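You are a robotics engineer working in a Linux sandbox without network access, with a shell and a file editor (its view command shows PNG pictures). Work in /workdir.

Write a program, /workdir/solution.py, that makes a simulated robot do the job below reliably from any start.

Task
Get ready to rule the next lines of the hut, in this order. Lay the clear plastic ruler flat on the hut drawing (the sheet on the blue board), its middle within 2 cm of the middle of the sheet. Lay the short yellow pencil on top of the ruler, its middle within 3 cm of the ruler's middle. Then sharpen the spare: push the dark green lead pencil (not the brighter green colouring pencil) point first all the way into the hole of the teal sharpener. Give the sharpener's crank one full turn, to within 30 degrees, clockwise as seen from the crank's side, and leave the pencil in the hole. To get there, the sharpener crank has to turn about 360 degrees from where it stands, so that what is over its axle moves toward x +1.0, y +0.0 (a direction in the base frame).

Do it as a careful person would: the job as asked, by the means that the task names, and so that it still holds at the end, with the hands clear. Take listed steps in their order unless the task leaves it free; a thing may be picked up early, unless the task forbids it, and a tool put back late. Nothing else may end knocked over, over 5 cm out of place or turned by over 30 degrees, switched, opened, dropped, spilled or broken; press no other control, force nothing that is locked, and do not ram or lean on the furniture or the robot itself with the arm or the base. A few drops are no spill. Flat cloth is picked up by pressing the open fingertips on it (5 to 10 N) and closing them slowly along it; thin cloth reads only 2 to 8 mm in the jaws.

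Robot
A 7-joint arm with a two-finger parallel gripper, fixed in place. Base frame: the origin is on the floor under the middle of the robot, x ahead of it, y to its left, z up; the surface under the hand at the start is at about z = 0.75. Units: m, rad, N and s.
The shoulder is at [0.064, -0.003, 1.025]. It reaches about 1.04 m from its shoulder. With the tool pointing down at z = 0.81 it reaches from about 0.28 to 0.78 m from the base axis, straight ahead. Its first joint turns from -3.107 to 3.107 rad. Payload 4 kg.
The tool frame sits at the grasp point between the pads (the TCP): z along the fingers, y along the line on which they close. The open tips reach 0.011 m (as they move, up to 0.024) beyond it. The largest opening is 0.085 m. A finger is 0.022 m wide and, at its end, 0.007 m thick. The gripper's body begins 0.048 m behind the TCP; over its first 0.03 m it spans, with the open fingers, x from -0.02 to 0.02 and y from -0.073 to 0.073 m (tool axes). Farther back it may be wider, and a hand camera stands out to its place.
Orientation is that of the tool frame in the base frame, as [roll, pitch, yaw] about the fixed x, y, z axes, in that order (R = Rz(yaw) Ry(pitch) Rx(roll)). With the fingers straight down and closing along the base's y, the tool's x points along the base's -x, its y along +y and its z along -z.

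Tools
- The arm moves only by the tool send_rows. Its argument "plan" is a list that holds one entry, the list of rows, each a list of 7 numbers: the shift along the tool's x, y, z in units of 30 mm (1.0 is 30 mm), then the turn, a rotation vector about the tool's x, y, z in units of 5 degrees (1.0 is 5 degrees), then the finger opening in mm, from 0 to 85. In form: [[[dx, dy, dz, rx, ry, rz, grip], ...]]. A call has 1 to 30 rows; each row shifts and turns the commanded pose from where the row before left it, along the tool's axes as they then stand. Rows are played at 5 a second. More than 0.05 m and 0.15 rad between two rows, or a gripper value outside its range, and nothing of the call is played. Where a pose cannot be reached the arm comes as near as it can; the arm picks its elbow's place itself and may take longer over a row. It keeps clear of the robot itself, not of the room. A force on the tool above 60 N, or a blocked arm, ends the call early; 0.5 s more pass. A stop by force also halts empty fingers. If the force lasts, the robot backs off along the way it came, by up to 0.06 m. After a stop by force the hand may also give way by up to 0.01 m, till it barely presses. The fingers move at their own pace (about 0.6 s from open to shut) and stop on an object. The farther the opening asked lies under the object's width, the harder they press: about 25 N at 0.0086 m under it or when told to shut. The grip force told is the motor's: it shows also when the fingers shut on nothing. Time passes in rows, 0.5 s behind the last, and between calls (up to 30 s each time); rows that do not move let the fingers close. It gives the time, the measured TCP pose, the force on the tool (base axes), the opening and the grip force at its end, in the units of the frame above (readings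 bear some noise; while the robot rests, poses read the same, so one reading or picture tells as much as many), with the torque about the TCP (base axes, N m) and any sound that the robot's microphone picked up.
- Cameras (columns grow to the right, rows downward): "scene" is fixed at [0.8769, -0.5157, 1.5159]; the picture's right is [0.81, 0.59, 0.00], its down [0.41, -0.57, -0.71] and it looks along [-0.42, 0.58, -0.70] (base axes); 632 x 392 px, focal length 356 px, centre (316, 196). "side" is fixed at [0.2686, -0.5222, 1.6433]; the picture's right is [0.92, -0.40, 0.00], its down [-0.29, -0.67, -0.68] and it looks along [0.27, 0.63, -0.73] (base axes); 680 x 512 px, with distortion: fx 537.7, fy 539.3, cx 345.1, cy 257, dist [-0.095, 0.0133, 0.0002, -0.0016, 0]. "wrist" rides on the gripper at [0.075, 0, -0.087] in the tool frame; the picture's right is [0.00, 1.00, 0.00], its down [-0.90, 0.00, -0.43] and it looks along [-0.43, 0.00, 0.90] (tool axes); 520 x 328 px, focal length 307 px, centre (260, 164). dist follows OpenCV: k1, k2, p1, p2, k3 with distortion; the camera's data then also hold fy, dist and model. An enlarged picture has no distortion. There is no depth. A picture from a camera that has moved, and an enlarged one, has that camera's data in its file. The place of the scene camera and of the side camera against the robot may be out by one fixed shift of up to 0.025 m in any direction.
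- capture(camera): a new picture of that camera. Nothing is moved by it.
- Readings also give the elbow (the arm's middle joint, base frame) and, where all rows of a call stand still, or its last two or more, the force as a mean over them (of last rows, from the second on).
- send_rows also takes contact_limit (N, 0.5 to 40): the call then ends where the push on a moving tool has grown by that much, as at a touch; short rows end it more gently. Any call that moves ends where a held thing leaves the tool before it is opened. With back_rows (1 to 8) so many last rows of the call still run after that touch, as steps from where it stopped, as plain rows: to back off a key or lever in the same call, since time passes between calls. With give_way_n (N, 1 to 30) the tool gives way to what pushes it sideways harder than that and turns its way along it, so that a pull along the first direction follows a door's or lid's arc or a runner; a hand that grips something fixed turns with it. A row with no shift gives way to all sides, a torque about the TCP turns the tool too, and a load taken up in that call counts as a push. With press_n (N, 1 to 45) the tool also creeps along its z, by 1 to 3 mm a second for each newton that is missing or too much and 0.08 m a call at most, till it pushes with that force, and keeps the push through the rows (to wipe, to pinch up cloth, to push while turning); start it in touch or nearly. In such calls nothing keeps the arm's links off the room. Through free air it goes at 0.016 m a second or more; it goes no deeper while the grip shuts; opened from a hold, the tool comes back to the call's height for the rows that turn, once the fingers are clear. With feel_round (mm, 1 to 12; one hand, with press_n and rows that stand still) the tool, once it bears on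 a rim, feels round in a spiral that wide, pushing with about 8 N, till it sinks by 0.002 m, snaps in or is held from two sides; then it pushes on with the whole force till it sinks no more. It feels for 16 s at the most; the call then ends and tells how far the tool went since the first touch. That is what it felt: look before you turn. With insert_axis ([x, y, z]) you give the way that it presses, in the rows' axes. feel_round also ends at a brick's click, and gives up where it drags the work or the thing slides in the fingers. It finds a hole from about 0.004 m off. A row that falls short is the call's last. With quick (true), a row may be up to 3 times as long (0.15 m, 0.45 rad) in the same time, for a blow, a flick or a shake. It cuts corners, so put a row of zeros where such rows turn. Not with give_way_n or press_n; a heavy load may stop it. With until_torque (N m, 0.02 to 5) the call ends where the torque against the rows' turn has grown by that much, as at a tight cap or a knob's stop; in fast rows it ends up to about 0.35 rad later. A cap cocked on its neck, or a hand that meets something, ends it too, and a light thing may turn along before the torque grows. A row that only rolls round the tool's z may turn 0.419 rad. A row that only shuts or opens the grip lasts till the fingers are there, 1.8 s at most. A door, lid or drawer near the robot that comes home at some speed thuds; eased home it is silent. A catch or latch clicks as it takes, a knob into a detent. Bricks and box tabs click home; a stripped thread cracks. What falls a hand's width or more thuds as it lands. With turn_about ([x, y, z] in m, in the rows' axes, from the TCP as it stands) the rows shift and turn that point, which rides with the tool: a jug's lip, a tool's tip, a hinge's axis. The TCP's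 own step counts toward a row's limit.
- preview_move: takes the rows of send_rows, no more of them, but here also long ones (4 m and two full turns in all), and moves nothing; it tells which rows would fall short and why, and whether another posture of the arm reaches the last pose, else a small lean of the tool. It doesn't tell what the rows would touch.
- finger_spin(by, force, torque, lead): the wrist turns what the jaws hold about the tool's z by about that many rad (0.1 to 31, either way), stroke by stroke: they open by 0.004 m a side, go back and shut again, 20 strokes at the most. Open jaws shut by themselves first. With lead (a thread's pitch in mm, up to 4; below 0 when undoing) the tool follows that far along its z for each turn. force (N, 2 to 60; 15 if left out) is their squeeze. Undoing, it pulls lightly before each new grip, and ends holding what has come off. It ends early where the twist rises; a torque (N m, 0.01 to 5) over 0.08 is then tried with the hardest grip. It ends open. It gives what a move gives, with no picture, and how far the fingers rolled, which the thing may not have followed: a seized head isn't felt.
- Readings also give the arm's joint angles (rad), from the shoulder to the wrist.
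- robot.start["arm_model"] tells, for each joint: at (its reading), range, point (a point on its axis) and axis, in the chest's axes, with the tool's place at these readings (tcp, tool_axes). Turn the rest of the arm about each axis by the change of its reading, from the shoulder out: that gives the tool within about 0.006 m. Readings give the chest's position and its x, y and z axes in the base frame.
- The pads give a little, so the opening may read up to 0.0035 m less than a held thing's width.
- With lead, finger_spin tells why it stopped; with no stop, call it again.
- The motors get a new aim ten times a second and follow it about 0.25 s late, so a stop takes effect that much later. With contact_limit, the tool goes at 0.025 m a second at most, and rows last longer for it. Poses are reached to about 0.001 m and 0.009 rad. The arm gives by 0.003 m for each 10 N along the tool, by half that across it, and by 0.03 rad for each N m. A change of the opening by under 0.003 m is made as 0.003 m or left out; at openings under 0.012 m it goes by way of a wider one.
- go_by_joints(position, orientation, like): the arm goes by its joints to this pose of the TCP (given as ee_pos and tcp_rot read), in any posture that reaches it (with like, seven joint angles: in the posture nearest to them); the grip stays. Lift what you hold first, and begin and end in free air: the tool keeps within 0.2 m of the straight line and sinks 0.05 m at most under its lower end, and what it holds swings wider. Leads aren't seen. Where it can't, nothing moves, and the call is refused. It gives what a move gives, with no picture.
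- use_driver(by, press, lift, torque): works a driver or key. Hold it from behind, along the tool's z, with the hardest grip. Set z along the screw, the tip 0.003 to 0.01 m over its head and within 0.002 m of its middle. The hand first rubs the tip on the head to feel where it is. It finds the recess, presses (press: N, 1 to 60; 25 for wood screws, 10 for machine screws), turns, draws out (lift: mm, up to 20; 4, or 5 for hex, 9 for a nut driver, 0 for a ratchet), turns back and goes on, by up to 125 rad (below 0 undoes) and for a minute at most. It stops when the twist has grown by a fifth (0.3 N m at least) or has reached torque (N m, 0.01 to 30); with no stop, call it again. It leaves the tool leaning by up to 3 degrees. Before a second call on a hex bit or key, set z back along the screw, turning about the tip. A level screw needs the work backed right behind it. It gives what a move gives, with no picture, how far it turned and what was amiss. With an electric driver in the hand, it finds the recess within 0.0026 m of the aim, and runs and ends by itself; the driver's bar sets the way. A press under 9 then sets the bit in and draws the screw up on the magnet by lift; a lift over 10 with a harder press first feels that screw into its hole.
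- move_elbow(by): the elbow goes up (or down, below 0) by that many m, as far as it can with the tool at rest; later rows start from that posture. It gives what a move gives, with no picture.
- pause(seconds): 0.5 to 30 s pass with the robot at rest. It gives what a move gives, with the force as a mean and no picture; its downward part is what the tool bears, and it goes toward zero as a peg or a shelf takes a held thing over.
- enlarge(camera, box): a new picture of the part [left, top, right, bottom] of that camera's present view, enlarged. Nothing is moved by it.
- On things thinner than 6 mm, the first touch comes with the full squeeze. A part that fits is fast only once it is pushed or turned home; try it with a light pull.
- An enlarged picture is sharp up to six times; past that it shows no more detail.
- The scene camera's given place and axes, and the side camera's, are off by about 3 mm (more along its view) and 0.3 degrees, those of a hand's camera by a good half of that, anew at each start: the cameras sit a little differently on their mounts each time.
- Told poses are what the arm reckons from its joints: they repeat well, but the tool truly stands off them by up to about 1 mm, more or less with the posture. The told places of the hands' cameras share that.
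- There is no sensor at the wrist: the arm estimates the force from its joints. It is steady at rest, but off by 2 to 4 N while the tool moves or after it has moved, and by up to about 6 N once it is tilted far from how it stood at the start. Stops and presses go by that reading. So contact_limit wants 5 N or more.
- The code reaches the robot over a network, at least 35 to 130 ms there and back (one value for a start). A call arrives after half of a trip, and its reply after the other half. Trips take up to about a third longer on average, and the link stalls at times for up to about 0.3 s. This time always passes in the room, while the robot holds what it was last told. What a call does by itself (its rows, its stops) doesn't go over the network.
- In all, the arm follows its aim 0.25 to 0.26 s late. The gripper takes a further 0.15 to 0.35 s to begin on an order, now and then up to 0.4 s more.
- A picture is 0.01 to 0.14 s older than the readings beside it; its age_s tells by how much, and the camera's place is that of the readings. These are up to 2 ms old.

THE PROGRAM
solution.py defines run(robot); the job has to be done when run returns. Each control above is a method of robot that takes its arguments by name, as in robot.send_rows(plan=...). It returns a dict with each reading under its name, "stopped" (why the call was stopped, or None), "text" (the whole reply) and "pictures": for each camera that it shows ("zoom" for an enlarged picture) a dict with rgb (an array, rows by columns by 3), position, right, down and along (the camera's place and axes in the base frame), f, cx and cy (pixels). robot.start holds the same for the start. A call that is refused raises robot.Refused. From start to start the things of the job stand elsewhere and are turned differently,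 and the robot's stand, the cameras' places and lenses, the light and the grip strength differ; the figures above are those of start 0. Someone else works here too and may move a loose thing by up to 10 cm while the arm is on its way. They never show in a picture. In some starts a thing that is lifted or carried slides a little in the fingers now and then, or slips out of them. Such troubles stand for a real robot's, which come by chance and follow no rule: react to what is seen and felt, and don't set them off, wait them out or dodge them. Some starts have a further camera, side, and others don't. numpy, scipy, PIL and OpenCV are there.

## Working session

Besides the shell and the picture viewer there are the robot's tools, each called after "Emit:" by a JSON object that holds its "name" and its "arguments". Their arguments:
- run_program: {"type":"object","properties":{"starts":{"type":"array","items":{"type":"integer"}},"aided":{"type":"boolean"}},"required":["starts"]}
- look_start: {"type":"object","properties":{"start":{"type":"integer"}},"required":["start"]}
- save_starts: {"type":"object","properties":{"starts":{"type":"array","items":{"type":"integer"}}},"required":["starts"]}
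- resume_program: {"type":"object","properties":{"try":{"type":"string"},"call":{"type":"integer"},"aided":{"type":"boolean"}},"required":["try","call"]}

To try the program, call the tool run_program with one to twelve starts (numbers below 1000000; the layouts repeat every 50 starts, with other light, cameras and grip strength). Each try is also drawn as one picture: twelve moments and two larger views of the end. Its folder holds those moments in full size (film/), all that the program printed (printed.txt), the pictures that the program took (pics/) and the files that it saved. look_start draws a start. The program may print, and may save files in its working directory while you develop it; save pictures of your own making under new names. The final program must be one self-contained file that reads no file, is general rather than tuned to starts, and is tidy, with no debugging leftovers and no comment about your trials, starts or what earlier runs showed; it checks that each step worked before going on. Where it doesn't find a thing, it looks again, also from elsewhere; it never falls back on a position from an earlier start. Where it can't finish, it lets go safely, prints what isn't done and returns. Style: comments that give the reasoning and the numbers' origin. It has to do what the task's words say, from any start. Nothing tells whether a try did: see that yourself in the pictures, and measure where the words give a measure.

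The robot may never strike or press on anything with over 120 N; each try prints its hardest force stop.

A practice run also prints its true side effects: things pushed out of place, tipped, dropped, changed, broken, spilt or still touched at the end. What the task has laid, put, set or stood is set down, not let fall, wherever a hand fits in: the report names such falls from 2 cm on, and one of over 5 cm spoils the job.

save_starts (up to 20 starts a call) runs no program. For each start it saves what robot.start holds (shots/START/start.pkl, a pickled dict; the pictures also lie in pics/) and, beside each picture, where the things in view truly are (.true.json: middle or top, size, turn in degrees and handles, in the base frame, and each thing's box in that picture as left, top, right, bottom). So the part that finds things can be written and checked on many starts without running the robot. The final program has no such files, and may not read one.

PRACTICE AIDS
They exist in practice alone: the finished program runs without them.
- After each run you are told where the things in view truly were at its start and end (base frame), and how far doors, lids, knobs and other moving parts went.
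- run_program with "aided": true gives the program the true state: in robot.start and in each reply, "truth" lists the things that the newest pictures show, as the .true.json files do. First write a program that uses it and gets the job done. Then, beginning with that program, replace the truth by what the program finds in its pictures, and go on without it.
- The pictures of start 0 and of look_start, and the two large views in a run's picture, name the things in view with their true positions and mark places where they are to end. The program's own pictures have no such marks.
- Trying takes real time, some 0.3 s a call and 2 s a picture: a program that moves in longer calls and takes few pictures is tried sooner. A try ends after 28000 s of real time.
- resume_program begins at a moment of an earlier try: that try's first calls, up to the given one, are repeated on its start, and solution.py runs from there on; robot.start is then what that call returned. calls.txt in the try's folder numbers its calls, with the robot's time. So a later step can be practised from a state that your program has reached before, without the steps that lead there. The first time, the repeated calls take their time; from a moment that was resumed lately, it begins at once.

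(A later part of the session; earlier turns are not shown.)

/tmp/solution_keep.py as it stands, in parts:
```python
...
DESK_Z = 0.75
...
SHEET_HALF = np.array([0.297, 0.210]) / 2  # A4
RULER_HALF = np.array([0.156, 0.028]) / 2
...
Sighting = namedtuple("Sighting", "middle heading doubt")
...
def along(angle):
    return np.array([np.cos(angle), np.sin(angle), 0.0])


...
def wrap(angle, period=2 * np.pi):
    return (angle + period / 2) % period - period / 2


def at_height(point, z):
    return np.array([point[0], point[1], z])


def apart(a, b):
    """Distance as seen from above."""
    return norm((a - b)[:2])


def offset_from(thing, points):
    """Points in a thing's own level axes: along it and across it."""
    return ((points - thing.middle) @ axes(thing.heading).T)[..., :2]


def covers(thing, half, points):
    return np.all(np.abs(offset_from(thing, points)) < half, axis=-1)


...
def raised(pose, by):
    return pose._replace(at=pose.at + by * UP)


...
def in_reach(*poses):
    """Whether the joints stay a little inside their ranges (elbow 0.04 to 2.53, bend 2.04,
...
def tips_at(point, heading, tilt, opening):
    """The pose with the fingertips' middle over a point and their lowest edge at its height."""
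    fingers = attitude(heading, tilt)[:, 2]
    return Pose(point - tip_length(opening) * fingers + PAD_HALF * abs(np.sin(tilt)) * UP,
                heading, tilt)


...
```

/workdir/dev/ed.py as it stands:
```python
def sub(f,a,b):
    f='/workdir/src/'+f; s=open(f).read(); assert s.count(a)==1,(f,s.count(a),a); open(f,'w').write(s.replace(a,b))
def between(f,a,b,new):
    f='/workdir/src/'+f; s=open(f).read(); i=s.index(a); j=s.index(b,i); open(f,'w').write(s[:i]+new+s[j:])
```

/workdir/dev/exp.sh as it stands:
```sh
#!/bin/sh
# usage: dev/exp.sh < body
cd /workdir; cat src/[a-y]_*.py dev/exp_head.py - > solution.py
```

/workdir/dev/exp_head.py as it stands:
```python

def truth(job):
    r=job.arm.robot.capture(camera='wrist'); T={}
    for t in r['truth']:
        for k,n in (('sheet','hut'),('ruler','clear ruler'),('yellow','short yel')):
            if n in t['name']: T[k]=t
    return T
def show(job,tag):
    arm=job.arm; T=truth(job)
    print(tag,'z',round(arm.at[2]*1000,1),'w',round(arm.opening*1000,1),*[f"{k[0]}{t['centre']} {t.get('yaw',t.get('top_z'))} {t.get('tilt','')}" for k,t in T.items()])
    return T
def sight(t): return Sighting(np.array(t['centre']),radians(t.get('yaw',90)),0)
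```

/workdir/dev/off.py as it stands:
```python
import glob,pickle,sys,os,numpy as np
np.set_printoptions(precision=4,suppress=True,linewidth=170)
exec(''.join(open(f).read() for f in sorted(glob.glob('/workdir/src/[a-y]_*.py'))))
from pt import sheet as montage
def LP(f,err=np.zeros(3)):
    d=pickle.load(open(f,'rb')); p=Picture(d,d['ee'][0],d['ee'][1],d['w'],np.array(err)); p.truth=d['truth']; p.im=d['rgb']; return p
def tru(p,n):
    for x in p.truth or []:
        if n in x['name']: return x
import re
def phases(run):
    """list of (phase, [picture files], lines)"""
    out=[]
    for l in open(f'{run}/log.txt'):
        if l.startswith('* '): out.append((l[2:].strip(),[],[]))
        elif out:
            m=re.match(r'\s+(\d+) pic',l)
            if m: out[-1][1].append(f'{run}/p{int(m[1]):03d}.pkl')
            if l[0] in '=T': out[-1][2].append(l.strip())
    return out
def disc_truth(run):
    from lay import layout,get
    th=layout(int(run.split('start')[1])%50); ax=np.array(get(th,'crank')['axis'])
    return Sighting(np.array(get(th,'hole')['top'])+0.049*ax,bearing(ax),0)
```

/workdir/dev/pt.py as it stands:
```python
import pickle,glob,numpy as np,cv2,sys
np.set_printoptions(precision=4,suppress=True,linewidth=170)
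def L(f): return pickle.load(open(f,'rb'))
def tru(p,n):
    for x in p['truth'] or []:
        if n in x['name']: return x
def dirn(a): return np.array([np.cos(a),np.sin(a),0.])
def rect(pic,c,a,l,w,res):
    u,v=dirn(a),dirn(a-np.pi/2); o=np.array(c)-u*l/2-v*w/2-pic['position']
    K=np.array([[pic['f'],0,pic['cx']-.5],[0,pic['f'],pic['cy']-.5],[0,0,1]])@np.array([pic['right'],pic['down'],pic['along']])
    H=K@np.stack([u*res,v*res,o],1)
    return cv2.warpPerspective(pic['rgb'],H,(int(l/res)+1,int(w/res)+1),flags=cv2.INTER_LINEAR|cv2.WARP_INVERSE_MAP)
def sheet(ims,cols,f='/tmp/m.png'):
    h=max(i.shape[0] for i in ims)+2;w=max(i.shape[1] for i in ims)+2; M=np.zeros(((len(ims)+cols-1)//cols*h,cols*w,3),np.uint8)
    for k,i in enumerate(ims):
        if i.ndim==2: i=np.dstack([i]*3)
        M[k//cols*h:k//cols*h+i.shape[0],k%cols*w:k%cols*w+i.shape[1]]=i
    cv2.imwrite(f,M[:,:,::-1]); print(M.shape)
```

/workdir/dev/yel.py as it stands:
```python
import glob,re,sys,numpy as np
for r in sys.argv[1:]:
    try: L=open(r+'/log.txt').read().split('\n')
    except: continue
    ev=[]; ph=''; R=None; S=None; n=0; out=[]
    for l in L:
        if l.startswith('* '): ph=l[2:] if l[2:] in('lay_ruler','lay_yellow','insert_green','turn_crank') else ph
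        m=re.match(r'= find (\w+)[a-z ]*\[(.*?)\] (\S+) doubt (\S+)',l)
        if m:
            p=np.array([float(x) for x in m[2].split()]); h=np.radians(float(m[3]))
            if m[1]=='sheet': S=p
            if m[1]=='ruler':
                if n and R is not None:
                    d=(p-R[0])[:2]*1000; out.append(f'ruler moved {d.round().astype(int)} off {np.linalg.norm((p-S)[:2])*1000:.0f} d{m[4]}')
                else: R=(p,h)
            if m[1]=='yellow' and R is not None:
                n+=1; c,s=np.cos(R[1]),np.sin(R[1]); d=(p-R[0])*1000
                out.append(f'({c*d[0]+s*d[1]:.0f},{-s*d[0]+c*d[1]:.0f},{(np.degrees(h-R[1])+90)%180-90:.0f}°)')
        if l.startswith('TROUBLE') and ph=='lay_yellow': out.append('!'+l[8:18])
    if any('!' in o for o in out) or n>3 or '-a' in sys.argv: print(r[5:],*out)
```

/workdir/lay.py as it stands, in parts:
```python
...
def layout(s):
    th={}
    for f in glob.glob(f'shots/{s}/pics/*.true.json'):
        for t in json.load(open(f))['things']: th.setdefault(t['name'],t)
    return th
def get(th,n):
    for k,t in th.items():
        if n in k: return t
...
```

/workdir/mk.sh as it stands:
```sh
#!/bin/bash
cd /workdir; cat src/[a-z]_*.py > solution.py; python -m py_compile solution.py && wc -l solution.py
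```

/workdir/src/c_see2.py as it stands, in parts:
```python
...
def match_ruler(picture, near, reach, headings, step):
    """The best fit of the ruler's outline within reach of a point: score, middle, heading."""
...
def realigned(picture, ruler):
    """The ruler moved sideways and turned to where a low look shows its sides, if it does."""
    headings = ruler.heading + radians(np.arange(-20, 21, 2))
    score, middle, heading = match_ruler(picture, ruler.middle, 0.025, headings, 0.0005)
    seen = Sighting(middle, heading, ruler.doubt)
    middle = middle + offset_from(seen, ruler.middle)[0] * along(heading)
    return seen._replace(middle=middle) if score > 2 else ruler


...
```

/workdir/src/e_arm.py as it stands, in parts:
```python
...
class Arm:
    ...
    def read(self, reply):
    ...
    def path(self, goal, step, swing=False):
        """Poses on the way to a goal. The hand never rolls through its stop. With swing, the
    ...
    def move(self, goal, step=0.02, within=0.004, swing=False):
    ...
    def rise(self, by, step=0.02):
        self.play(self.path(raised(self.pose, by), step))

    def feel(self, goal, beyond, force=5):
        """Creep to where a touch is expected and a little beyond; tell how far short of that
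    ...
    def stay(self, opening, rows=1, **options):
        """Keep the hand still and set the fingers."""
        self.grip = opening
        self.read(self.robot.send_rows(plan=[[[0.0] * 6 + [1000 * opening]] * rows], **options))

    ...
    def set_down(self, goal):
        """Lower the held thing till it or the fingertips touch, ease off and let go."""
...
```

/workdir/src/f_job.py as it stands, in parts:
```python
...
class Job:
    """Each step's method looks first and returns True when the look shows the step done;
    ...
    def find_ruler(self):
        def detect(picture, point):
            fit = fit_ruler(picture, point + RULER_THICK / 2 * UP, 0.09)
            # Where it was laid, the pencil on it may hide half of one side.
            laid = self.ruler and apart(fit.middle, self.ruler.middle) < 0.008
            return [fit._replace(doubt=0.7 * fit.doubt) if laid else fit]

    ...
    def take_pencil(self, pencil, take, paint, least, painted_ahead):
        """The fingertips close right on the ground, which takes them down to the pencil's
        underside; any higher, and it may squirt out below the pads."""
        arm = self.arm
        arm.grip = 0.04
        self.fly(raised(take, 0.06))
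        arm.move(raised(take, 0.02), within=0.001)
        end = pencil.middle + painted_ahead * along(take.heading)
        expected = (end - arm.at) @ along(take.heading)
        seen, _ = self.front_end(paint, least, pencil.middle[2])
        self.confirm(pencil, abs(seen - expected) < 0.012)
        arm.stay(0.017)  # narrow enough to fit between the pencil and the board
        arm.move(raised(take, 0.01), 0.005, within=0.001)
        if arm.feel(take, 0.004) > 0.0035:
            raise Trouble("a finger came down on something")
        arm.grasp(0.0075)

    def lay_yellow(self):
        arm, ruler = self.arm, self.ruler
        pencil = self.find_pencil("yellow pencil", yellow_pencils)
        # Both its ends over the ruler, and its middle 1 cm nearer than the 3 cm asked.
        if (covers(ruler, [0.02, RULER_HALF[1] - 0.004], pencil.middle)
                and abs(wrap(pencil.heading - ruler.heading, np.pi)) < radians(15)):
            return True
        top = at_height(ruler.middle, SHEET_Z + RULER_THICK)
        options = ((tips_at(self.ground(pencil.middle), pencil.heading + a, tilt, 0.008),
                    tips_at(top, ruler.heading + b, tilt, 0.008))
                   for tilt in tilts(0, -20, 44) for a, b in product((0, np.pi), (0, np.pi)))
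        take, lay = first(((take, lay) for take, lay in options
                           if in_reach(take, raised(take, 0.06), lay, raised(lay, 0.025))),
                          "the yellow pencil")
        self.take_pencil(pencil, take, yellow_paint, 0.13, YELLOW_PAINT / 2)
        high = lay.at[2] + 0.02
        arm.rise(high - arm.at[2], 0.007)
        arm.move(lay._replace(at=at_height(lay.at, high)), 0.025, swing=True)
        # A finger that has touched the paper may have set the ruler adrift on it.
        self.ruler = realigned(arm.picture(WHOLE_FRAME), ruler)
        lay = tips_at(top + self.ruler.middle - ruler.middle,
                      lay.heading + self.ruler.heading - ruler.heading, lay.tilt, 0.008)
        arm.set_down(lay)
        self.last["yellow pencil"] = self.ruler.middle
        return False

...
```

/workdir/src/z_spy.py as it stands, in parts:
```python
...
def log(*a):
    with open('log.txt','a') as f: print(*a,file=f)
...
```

```bash
cd /workdir; python br.py runs/056*; python dev/yel.py runs/056*; grep -H realigned runs/056*/log.txt; cat > dev/ra.py <<'E'
import sys; sys.path.insert(0,'/workdir/dev'); exec(open('/workdir/dev/off.py').read())
import time
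ims=[]; rng=np.random.default_rng(0)
for r in sys.argv[1:]:
    last=None
    for l in open(r+'/log.txt'):
        m=re.match(r'\s+(\d+) pic',l)
        if m: last=int(m[1])
        if l.startswith('= realigned'):
            p=LP(f'{r}/p{last:03d}.pkl'); t=tru(p,'clear ruler'); ims.append(p.im[:,:,::-1])
            if not t: continue
            T=Sighting(np.array(t['centre']),radians(t['yaw']),0); out=[]
            for k in range(8):
                pr=Sighting(T.middle+np.r_[rng.uniform(-.015,.015,2),0],T.heading+radians(rng.uniform(-15,15)),0)
                t0=time.process_time(); o=realigned(p,pr); dt=time.process_time()-t0
                out.append('-' if o is pr else f'{offset_from(o,T.middle)[1]*1000:.0f}/{np.degrees(wrap(o.heading-T.heading,np.pi)):.0f}')
            print(r[5:],last,*out,f'{dt:.2f}s')
while len(ims)%3: ims.append(np.zeros_like(ims[0]))
cv2.imwrite('/tmp/m.png',np.vstack([np.hstack(ims[k:k+3]) for k in range(0,len(ims),3)]))
E
python dev/ra.py runs/056*
```

```text
056_start153415 survey sh measure sh ru slide ru slide ru carry ru sh ye take ye@92(0.65 [8.4, 1.5]) out=None@94 gr take out=-50 turn turn ru sh ye@142(0.61 [8.8, 1.4]) out=-49
056_start301 survey sh measure sh ru slide ru carry ru sh ye take reach81 ye@89(0.65 [8.4, 0.1]) out=None@91 gr take STOP106:row 5: the held thing left the too !!106:it slipped out of the fingers out=None@111 gr take out=-50 turn turn ru sh ye@157(0.68 [8.9, 0.3]) out=-49
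056_start323 survey sh measure sh ru slide ru slide ru carry ru sh ye take ye out=None@93 gr take STOP104:row 4: the held thing left the too !!104:it slipped out of the fingers out=None@109 gr take out=-49 turn turn ru sh ye out=-49
056_start328 survey sh measure sh ru@33(0.56 [4.0, 0.8]) slide ru slide ru carry ru sh ye take ye out=None@92 gr take !!97:it is no longer where it was out=None@102 gr take out=-49 turn turn ru sh ye out=-50
056_start344 survey sh measure sh ru slide ru slide ru carry ru sh ye take ye out=None@93 gr take STOP119:row 15: the held thing left the to !!119:it slipped out of the fingers out=None@124 gr take out=-49 turn turn ru sh ye out=-49
056_start903945 survey sh measure sh ru slide ru carry ru sh ye take ye@82(0.68 [8.8, -1.5]) out=None@84 gr take STOP96:row 12: the held thing left the to !!96:it slipped out of the fingers out=None@101 gr take out=-49 turn turn ru sh ye@149(0.66 [8.5, -1.1]) out=-49
runs/056_start153415/log.txt:= realigned 2.95 [0. 0.] 0.0 err [-1.6 -2.1] 0.5
runs/056_start301/log.txt:= realigned 2.92 [-1.4 -3.8] -20.0 err [-3.1 -0.9] 1.0
runs/056_start323/log.txt:= realigned 3.54 [-0.  -0.5] 0.0 err [-0.5  0.1] 0.5
runs/056_start328/log.txt:= realigned 2.44 [0.  0.5] 0.0 err [2. 1.] -1.0
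runs/056_start344/log.txt:= realigned 2.81 [-0.  1.] 0.0 err [ 0.3 -0.6] -0.0
runs/056_start903945/log.txt:= realigned 3.82 [-0.  -2.5] 0.0 err [4.4 3.5] 0.5
056_start153415 83 -2/0 -1/0 -1/-1 -2/1 -2/1 -2/1 -3/4 -2/0 0.32s
056_start301 76 -1/1 -1/1 -1/1 -1/0 -1/1 -1/1 -1/1 -0/-0 0.37s
056_start323 83 2/1 2/1 2/1 2/1 1/-0 1/-1 1/-0 2/1 0.31s
056_start328 81 -1/-2 -0/-1 0/-0 1/1 0/0 -0/-1 0/-1 -1/-2 0.37s
056_start344 82 4/-0 6/2 5/1 5/1 5/1 3/-3 5/1 6/3 0.31s
056_start903945 74 4/-0 4/0 4/1 3/-0 3/-0 4/-0 4/-0 3/-1 0.27s
```

View /tmp/m.png

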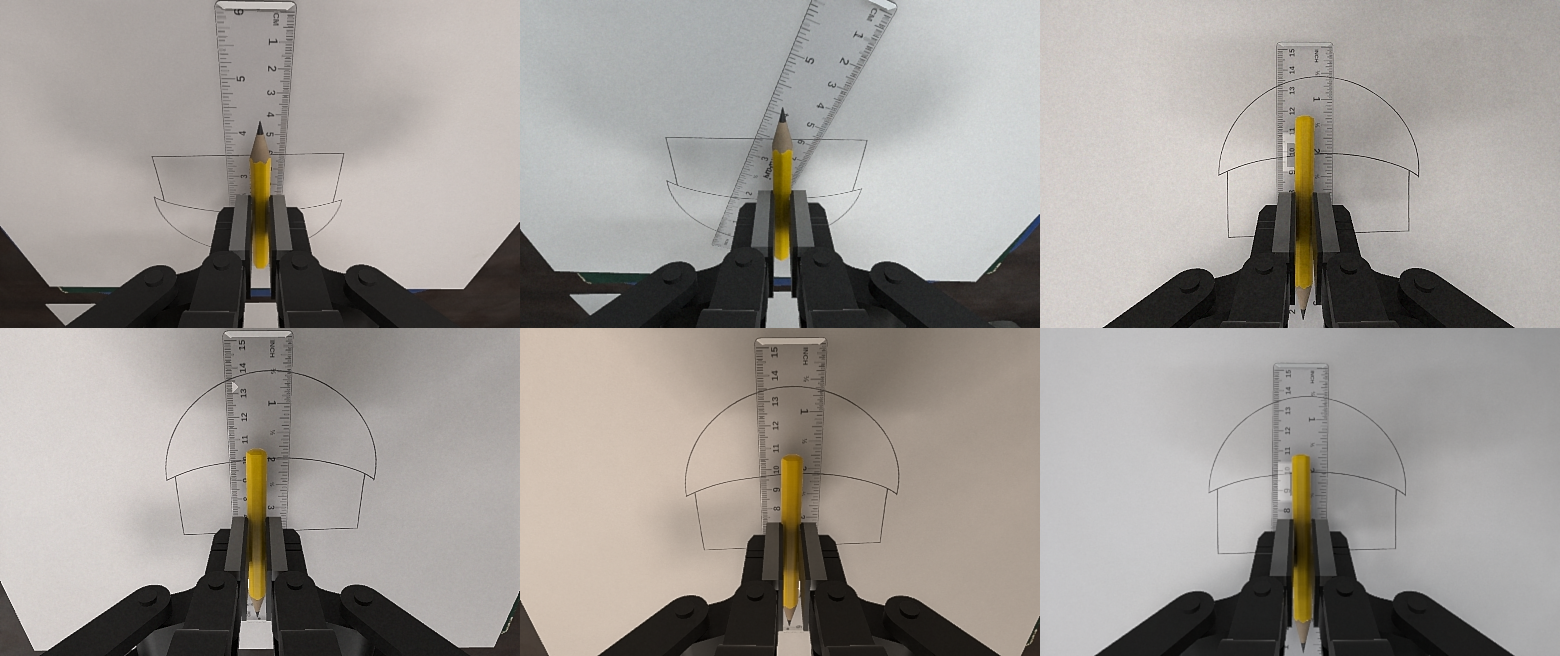

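```bash
cd /workdir; awk '/^\* lay_yellow/{n++} n==1' runs/056_start301/log.txt | cut -c1-190 | head -60
```

```text
* lay_yellow
  63 106s send 6 [0.4541 0.5022 0.9463] F [2 0 0] w 85.0 q [ 0.9  0.7 -0.   1.2  0.   1.  -0. ] 
  64 pic
= find yellow pencil [0.4815 0.5393 0.7535] 90.0 doubt 0.56 err [-7.3  0.5] -0.0
* take_pencil
  65 110s send 20 [0.4816 0.5326 0.8356] F [1 0 0] w 40.6 q [ 1.   0.9  0.4  1.1 -0.6  1.  -2. ] 
  66 112s send 2 [0.4813 0.5329 0.7961] F [1 0 1] w 40.6 q [ 1.   1.   0.4  1.2 -0.7  0.9 -2. ] 
  67 pic
= front_end [27.3377  0.4615]
= confirm True
  68 113s send 1 [0.4812 0.5329 0.7963] F [1 0 1] w 17.5 q [ 1.   1.   0.4  1.2 -0.7  0.9 -2. ] 
  69 114s send 3 [0.4815 0.5329 0.7862] F [1 0 1] w 17.5 q [ 1.   1.   0.4  1.2 -0.7  0.9 -2. ] 
  70 116s send 8 conta=5 [0.4812 0.533  0.7772] F [1 0 0] w 17.5 q [ 1.   1.   0.4  1.2 -0.7  0.9 -2. ] stopped in row 8: the force on the tool changed by as much a
      >> clear ruler ([0.599, 0.53, 0.764], -28.0, 0, None) in tool [   5.7 -117.8   12.2]
      >> drawing of the ([0.605, 0.548, 0.763], None, None, None) in tool [ -11.4 -123.7   18.1]
      >> green writing  ([0.61, 0.547, 0.761], 93.0, 0, None) in tool [  -9.9 -128.7   19.7]
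  71 118s send 3 conta=5 [0.4821 0.5329 0.7771] F [ 0 -2  2] w 17.2 q [ 1.   1.   0.4  1.2 -0.7  0.9 -2. ] stopped in row 3: the force on the tool changed by as much a
      >> clear ruler ([0.598, 0.533, 0.764], -30.0, 0, None) in tool [   3.5 -116.    12. ]
      >> drawing of the ([0.605, 0.546, 0.763], None, None, None) in tool [  -8.7 -123.    16.5]
= feel 1.0
  72 119s send 1 [0.4821 0.5329 0.7771] F [ 1 -2  1] w 8.2 q [ 1.   1.   0.4  1.2 -0.7  0.9 -2. ] 
      >> clear ruler ([0.603, 0.546, 0.764], -21.0, 0, None) in tool [  -8.9 -121.    15.6]
  73 121s send 5 [0.4818 0.5322 0.811 ] F [1 0 0] w 8.2 q [ 1.   1.   0.4  1.2 -0.7  0.9 -2. ] 
      >> short yellow p ([0.481, 0.532, 0.787], -90.0, 1, None) in tool [ 6.9  1.  23. ]
  74 127s send 30 [0.441  0.4346 0.8113] F [2 0 0] w 7.0 q [ 0.8  1.1 -0.   0.9  0.   1.5 -0. ] 
      >> short yellow p ([0.441, 0.434, 0.789], 46.0, 34, None) in tool [ 5.8  0.3 21.5]
  75 134s send 29 [0.6018 0.549  0.812 ] F [0 1 1] w 7.0 q [ 0.8  1.3 -0.3  0.4  0.5  1.3  2.2] 
      >> short yellow p ([0.601, 0.549, 0.788], -180.0, 30, None) in tool [ 7.3 -0.  22.9]
  76 pic
= realigned 2.92 [-1.4 -3.8] -20.0 err [-3.1 -0.9] 1.0
  77 137s send 6 [0.5986 0.5474 0.8003] F [2 0 1] w 7.0 q [ 0.9  1.5 -0.2  0.   0.4  1.5  1.9] 
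      >> short yellow p ([0.598, 0.547, 0.777], 163.0, 30, None) in tool [ 6.9 -0.7 22.3]
  78 138s send 1 [0.5982 0.5465 0.7993] F [1 2 1] w 7.0 q [ 0.9  1.5 -0.2  0.   0.4  1.5  1.9] 
      >> short yellow p ([0.598, 0.546, 0.776], 162.0, 30, None) in tool [ 6.4 -0.7 22.4]
  79 138s send 1 [0.5983 0.5462 0.7989] F [2 2 3] w 7.0 q [ 0.9  1.5 -0.2  0.   0.4  1.6  1.9] 
      >> short yellow p ([0.598, 0.546, 0.775], 161.0, 30, None) in tool [ 6.8 -0.5 22.9]
  80 139s send 1 [0.5984 0.5462 0.7991] F [1 2 2] w 7.0 q [ 0.9  1.5 -0.2  0.   0.4  1.6  1.9] 
      >> short yellow p ([0.598, 0.546, 0.775], 160.0, 30, None) in tool [ 7.  -0.6 23.1]
  81 142s send 7 conta=5 [0.5987 0.5464 0.792 ] F [1 0 2] w 7.0 q [ 0.9  1.5 -0.   0.   0.3  1.5  1.9] stopped in row 7: the force on the tool changed by as much a out of reach
      >> clear ruler ([0.604, 0.547, 0.764], -21.0, 0, None) in tool [ 3.4  2.2 28.2]
      >> short yellow p ([0.599, 0.546, 0.769], 160.0, 30, None) in tool [ 6.2 -0.4 22.2]
  82 143s send 4 conta=5 [0.5986 0.5454 0.7918] F [ 1 -1  3] w 7.0 q [0.9 1.4 0.  0.1 0.3 1.5 1.9] stopped in row 2: the force on the tool changed by as much a
      >> clear ruler ([0.603, 0.547, 0.764], -21.0, 0, None) in tool [ 4.4  2.8 27.7]
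      >> short yellow p ([0.598, 0.545, 0.768], 160.0, 30, None) in tool [ 7.1 -0.8 22.7]
  83 144s send 4 conta=5 [0.5984 0.545  0.7919] F [2 1 4] w 7.0 q [0.9 1.5 0.  0.1 0.2 1.5 1.9] stopped in row 2: the force on the tool changed by as much a
      >> clear ruler ([0.603, 0.547, 0.764], -21.0, 1, None) in tool [ 4.4  3.3 27.8]
      >> short yellow p ([0.598, 0.545, 0.769], 160.0, 30, None) in tool [ 6.8 -0.3 21.9]
= feel 1.7
  84 145s send 1 [0.5967 0.5434 0.7926] F [3 1 1] w 7.0 q [0.9 1.5 0.  0.  0.2 1.5 1.9] 
      >> clear ruler ([0.602, 0.546, 0.764], -21.0, 0, None) in tool [ 4.1  4.3 28.6]
      >> short yellow p ([0.596, 0.543, 0.769], 160.0, 30, None) in tool [ 7.1 -0.6 22.5]
  85 147s send 1 [0.5968 0.5438 0.7934] F [2 0 2] w 14.8 q [0.9 1.5 0.  0.  0.2 1.6 1.9] 
      >> short yellow p ([0.596, 0.541, 0.768], 160.0, 0, None) in tool [ 7.  -2.9 24.4]
  86 149s send 4 [0.5962 0.5432 0.8186] F [ 2 -1  0] w 14.8 q [ 0.9  1.4  0.3  0.  -0.   1.6  1.9] 
```

```bash
cd /workdir; cat lay.py; python - <<'E'
from lay import layout,get
import numpy as np
rows=[]
for s in range(50):
    th=layout(s); pad=get(th,'writing pad'); c=np.array(pad.get('top',pad.get('centre')))[:2]
    yaw=np.radians(pad['yaw']+90); R=np.array([[np.cos(yaw),-np.sin(yaw)],[np.sin(yaw),np.cos(yaw)]])
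    c=c+R@[-0.005,0.002]
    for n in ('short yellow','green soft'):
        p=get(th,n); d=np.abs(R.T@(np.array(p['centre'][:2])-c))-[0.105,0.1485]
        g=np.linalg.norm(np.maximum(d,0))
        if g<0.05: rows.append((round(g*1000),s,n,p['yaw']-pad['yaw']))
print(sorted(rows))
E
```

```text
import json,pickle,glob,os,numpy as np
def layout(s):
    th={}
    for f in glob.glob(f'shots/{s}/pics/*.true.json'):
        for t in json.load(open(f))['things']: th.setdefault(t['name'],t)
    return th
def get(th,n):
    for k,t in th.items():
        if n in k: return t
if __name__=='__main__':
    print(list(layout(0)))
    for s in range(50):
        th=layout(s); ax=np.array(get(th,'crank')['axis']); dx=np.array([ax[1],-ax[0],0]); P=np.array(get(th,'pad')['top'])
        o=f'{s:2d} pad {P[:2]} '
        for n in ('clear ruler','short yellow','green soft','hole'):
            t=get(th,n)
            if not t: o+=' | none'; continue
            c=np.array(t.get('centre',t.get('top')))-P
            o+=f" | {n[:6]} {c@dx:6.3f} {c@ax:6.3f} {t.get('yaw') or 0:5.0f}"
        print(o)
[(19, 1, 'short yellow', 0.0), (23, 45, 'short yellow', 0.0), (37, 35, 'short yellow', 0.0)]
```

```bash
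cd /workdir; dev/exp.sh <<'E'
def run(robot):
    job=Job(robot); arm=job.arm
    T=show(job,'start'); tilt=arm.pose.tilt; h=arm.pose.heading; print(np.degrees([tilt,h])); print(T['sheet']['corners'])
    p=sight(T['yellow'])
    # empty descents beside the sheet's edge, 7 cm farther along it; gap = edge to the pad's inner face
    edge=np.mean([c[0] for c in T['sheet']['corners'] if c[0]<0.55]); op=0.017
    for gap in (0.016,0.014,0.013,0.012,0.011,0.010,0.009):
        take=tips_at(np.array([edge-gap-op/2,p.middle[1]+0.065,DESK_Z]),h,tilt,0.008)
        arm.grip=op; arm.move(raised(take,0.02),within=0.001); arm.move(raised(take,0.01),0.005,within=0.0005)
        s=arm.feel(take,0.004); show(job,f'gap {gap*1000:.0f} true {(edge-arm.at[0]-arm.opening/2)*1000:.1f} short {s*1000:.1f}')
        arm.rise(0.02)
E
```

```text
(no output)
```

Emit:
{"name": "resume_program", "arguments": {"try": "056_start301", "call": 68, "aided": true}}

```text
start 301: the program ran to its end; ended at 172 s after 58 calls; force stops 0; side effects: none; picture: runs/057_start301/film.png
truly, at the start (base frame, m): clear ruler middle [0.265, 0.161, 0.751], turned 0.0 degrees; green writing pad top [0.61, 0.548, 0.763], turned -90.0 degrees; short yellow pencil middle [0.481, 0.532, 0.754], turned -90.0 degrees; green soft lead pencil middle [0.421, -0.016, 0.754], turned 83.0 degrees; hole of the pencil sharpener top [0.6, -0.146, 0.824], turned -90.0 degrees; sharpener crank middle [0.6, -0.197, 0.8], turned to 0.0 degrees (shut 0.0, open 360.0); white eraser middle [0.53, 0.295, 0.756], turned -65.0 degrees
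truly, at the end (base frame, m): clear ruler middle [0.623, 0.55, 0.764], turned 5.0 degrees; green writing pad top [0.611, 0.548, 0.763], turned -90.0 degrees; short yellow pencil middle [0.481, 0.532, 0.754], turned -90.0 degrees; green soft lead pencil middle [0.421, -0.016, 0.754], turned 83.0 degrees; hole of the pencil sharpener top [0.6, -0.146, 0.824], turned -90.0 degrees; sharpener crank middle [0.6, -0.197, 0.8], turned to 0.0 degrees (shut 0.0, open 360.0); green writing pad middle [0.611, 0.548, 0.761], turned 93.0 degrees; blue lap board middle [0.618, 0.549, 0.755], turned 91.0 degrees; drawing of the hut middle [0.631, 0.556, 0.763], its own corners [[0.732, 0.405, 0.763], [0.74, 0.702, 0.762], [0.53, 0.707, 0.763], [0.523, 0.411, 0.763]], 100% lying open; white eraser middle [0.53, 0.295, 0.756], turned -65.0 degrees; art brush middle [0.515, 0.95, 0.755], turned -91.0 degrees; art brush middle [0.555, 0.95, 0.755], turned -88.0 degrees; protractor middle [0.636, 0.247, 0.751], turned -98.0 degrees; watercolour box middle [0.655, 0.935, 0.757], turned -90.0 degrees; blank sheet of paper middle [0.865, 0.52, 0.75], its own corners [[0.756, 0.666, 0.75], [0.764, 0.369, 0.75], [0.974, 0.374, 0.75], [0.966, 0.671, 0.75]], 100% lying open; dish of red paint middle [0.8, 0.825, 0.759], turned -90.0 degrees
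truly, parts that move: sharpener crank turns from 0 (shut) to 360 (open) degrees: 0 at the start, 0 to 0 on the way, 0 at the end; lamp shade turns from -50 (shut) to 50 (open) degrees: -0 at the start, -0 to -0 on the way, -0 at the end; ink pad lid turns from 0 (shut) to 170 (open) degrees: 170 at the start, 170 to 170 on the way, 170 at the end
start z 796.4 w 17.5 r[0.606, 0.549, 0.764] 0.0 0 y[0.481, 0.532, 0.754] -90.0 0 s[0.605, 0.55, 0.763] 0.763 
[-15.92822912 -89.90348311]
[[0.71, 0.401, 0.763], [0.71, 0.698, 0.763], [0.5, 0.699, 0.763], [0.5, 0.402, 0.763]]
gap 16 true 15.4 short 1.0 z 777.1 w 17.5 r[0.606, 0.549, 0.764] 0.0 1 y[0.481, 0.532, 0.754] -90.0 0 s[0.605, 0.55, 0.763] 0.763 
gap 14 true 14.5 short 1.0 z 777.1 w 17.5 r[0.606, 0.549, 0.764] 0.0 0 y[0.481, 0.532, 0.754] -90.0 0 s[0.605, 0.55, 0.763] 0.763 
gap 13 true 12.6 short 1.0 z 777.1 w 17.5 r[0.607, 0.549, 0.764] 0.0 0 y[0.481, 0.532, 0.754] -90.0 0 s[0.605, 0.55, 0.763] 0.763 
gap 12 true 11.7 short 0.9 z 777.0 w 17.2 r[0.606, 0.549, 0.764] 0.0 0 y[0.481, 0.532, 0.754] -90.0 0 s[0.606, 0.55, 0.763] 0.764 
gap 11 true 10.4 short 1.1 z 777.2 w 17.5 r[0.601, 0.543, 0.764] 4.0 0 y[0.481, 0.532, 0.754] -90.0 0 s[0.607, 0.549, 0.763] 0.763 
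gap 10 true 10.2 short 1.3 z 777.4 w 17.2 r[0.601, 0.543, 0.764] 4.0 0 y[0.481, 0.532, 0.754] -90.0 0 s[0.607, 0.549, 0.763] 0.763 
gap 9 true 8.7 short 1.0 z 777.1 w 17.5 r[0.623, 0.55, 0.764] 5.0 0 y[0.481, 0.532, 0.754] -90.0 0 s[0.631, 0.556, 0.763] 0.763
```

```bash
cd /workdir; python - <<'E'
exec(open('dev/ed.py').read())
sub('f_job.py','''        arm.stay(0.017)  # narrow enough to fit between the pencil and the board
''','''        arm.stay(0.017)
        # A finger is 13 mm thick where it passes the paper's edge, and brushing that sets the
        # ruler adrift. So the one on the board's side goes down close by the pencil.
        left = along(take.heading + np.pi / 2)
        for side in (left, -left):
            if covers(self.sheet, SHEET_HALF, pencil.middle + 0.028 * side):
                take = take._replace(at=take.at - 0.003 * side)
''')
sub('f_job.py','''        # Both its ends over the ruler, and its middle 1 cm nearer than the 3 cm asked.
        if (covers(ruler, [0.02, RULER_HALF[1] - 0.004], pencil.middle)
                and abs(wrap(pencil.heading - ruler.heading, np.pi)) < radians(15)):
            return True
''','''        # Its middle must be over the ruler by its own radius, and within the 3 cm asked. What
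        # is seen is the middle of its paint, which may be 9 mm farther from the point.
        askew = abs(np.sin(pencil.heading - ruler.heading))
        if covers(ruler, [0.02, RULER_HALF[1] - 0.004 - 0.009 * askew], pencil.middle):
            return True
''')
sub('f_job.py','''        lay = tips_at(top + self.ruler.middle - ruler.middle,
                      lay.heading + self.ruler.heading - ruler.heading, lay.tilt, 0.008)
        arm.set_down(lay)
''','''        lay = lay._replace(at=lay.at + self.ruler.middle - ruler.middle)
        turned = tips_at(at_height(self.ruler.middle, top[2]),
                         lay.heading + self.ruler.heading - ruler.heading, lay.tilt, 0.008)
        arm.set_down(turned if in_reach(turned) else lay)
''')
sub('f_job.py','''apart(fit.middle, self.ruler.middle) < 0.008''','''apart(fit.middle, self.ruler.middle) < 0.025''')
sub('c_see2.py','''    """The ruler moved sideways and turned to where a low look shows its sides, if it does."""
    headings = ruler.heading + radians(np.arange(-20, 21, 2))''','''    """The ruler moved sideways and turned to where a low look shows its sides, if it does.
    Half of them are hidden by the fingers, so they score only 2.5 to 4."""
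    headings = ruler.heading + radians(np.arange(-36, 37, 2))''')
E
python - <<'E'
import sys; sys.path.insert(0,'/workdir/dev'); exec(open('/workdir/dev/off.py').read())
# score of realigned on pictures where no ruler is near the prior: false-match level
rng=np.random.default_rng(1)
for r in sorted(glob.glob('runs/056*')):
    last=None
    for l in open(r+'/log.txt'):
        m=re.match(r'\s+(\d+) pic',l)
        if m: last=int(m[1])
        if l.startswith('= realigned'):
            d=pickle.load(open(f'{r}/p{last:03d}.pkl','rb')); p=LP(f'{r}/p{last:03d}.pkl',d['err']); t=tru(p,'clear ruler')
            T=Sighting(np.array(t['centre']),radians(t['yaw']),0); out=[]
            for k in range(8):
                pr=Sighting(T.middle+np.r_[rng.uniform(-.02,.02,2),0],T.heading+radians(rng.uniform(-30,30)),0)
                o=realigned(p,pr)
                out.append('-' if o is pr else f'{offset_from(o,T.middle)[1]*1000:.0f}/{np.degrees(wrap(o.heading-T.heading,np.pi)):.0f}')
            f=[match_ruler(p,T.middle+w*0.055*along(T.heading+np.pi/2),0.025,T.heading+radians(np.arange(-10,11,2)),0.0005)[0] for w in (1,-1)]
            print(r[5:],*out,'false',np.round(f,2))
E
```

```text
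056_start153415 -3/1 -2/-1 -2/-1 -2/0 -2/0 -2/0 -2/1 -3/1 false [1.45 0.82]
056_start301 -0/0 -0/0 -1/1 -1/1 -1/2 -1/3 -0/0 -1/1 false [0.93 0.81]
056_start323 -1/-1 0/0 -1/-1 -0/0 -0/-1 0/1 0/0 0/1 false [1.47 1.33]
056_start328 1/-1 1/-1 1/-0 1/-1 1/-0 1/-1 1/-0 0/-3 false [0.9 1.1]
056_start344 -0/1 -1/-0 -0/1 0/2 -0/1 -1/-0 1/3 -1/-1 false [0.82 1.12]
056_start903945 3/-0 3/0 3/1 4/1 3/-1 4/1 3/1 3/-0 false [1.71 1.18]
```

```bash
cd /workdir; ./mk.sh
```

```text
1476 solution.py
```

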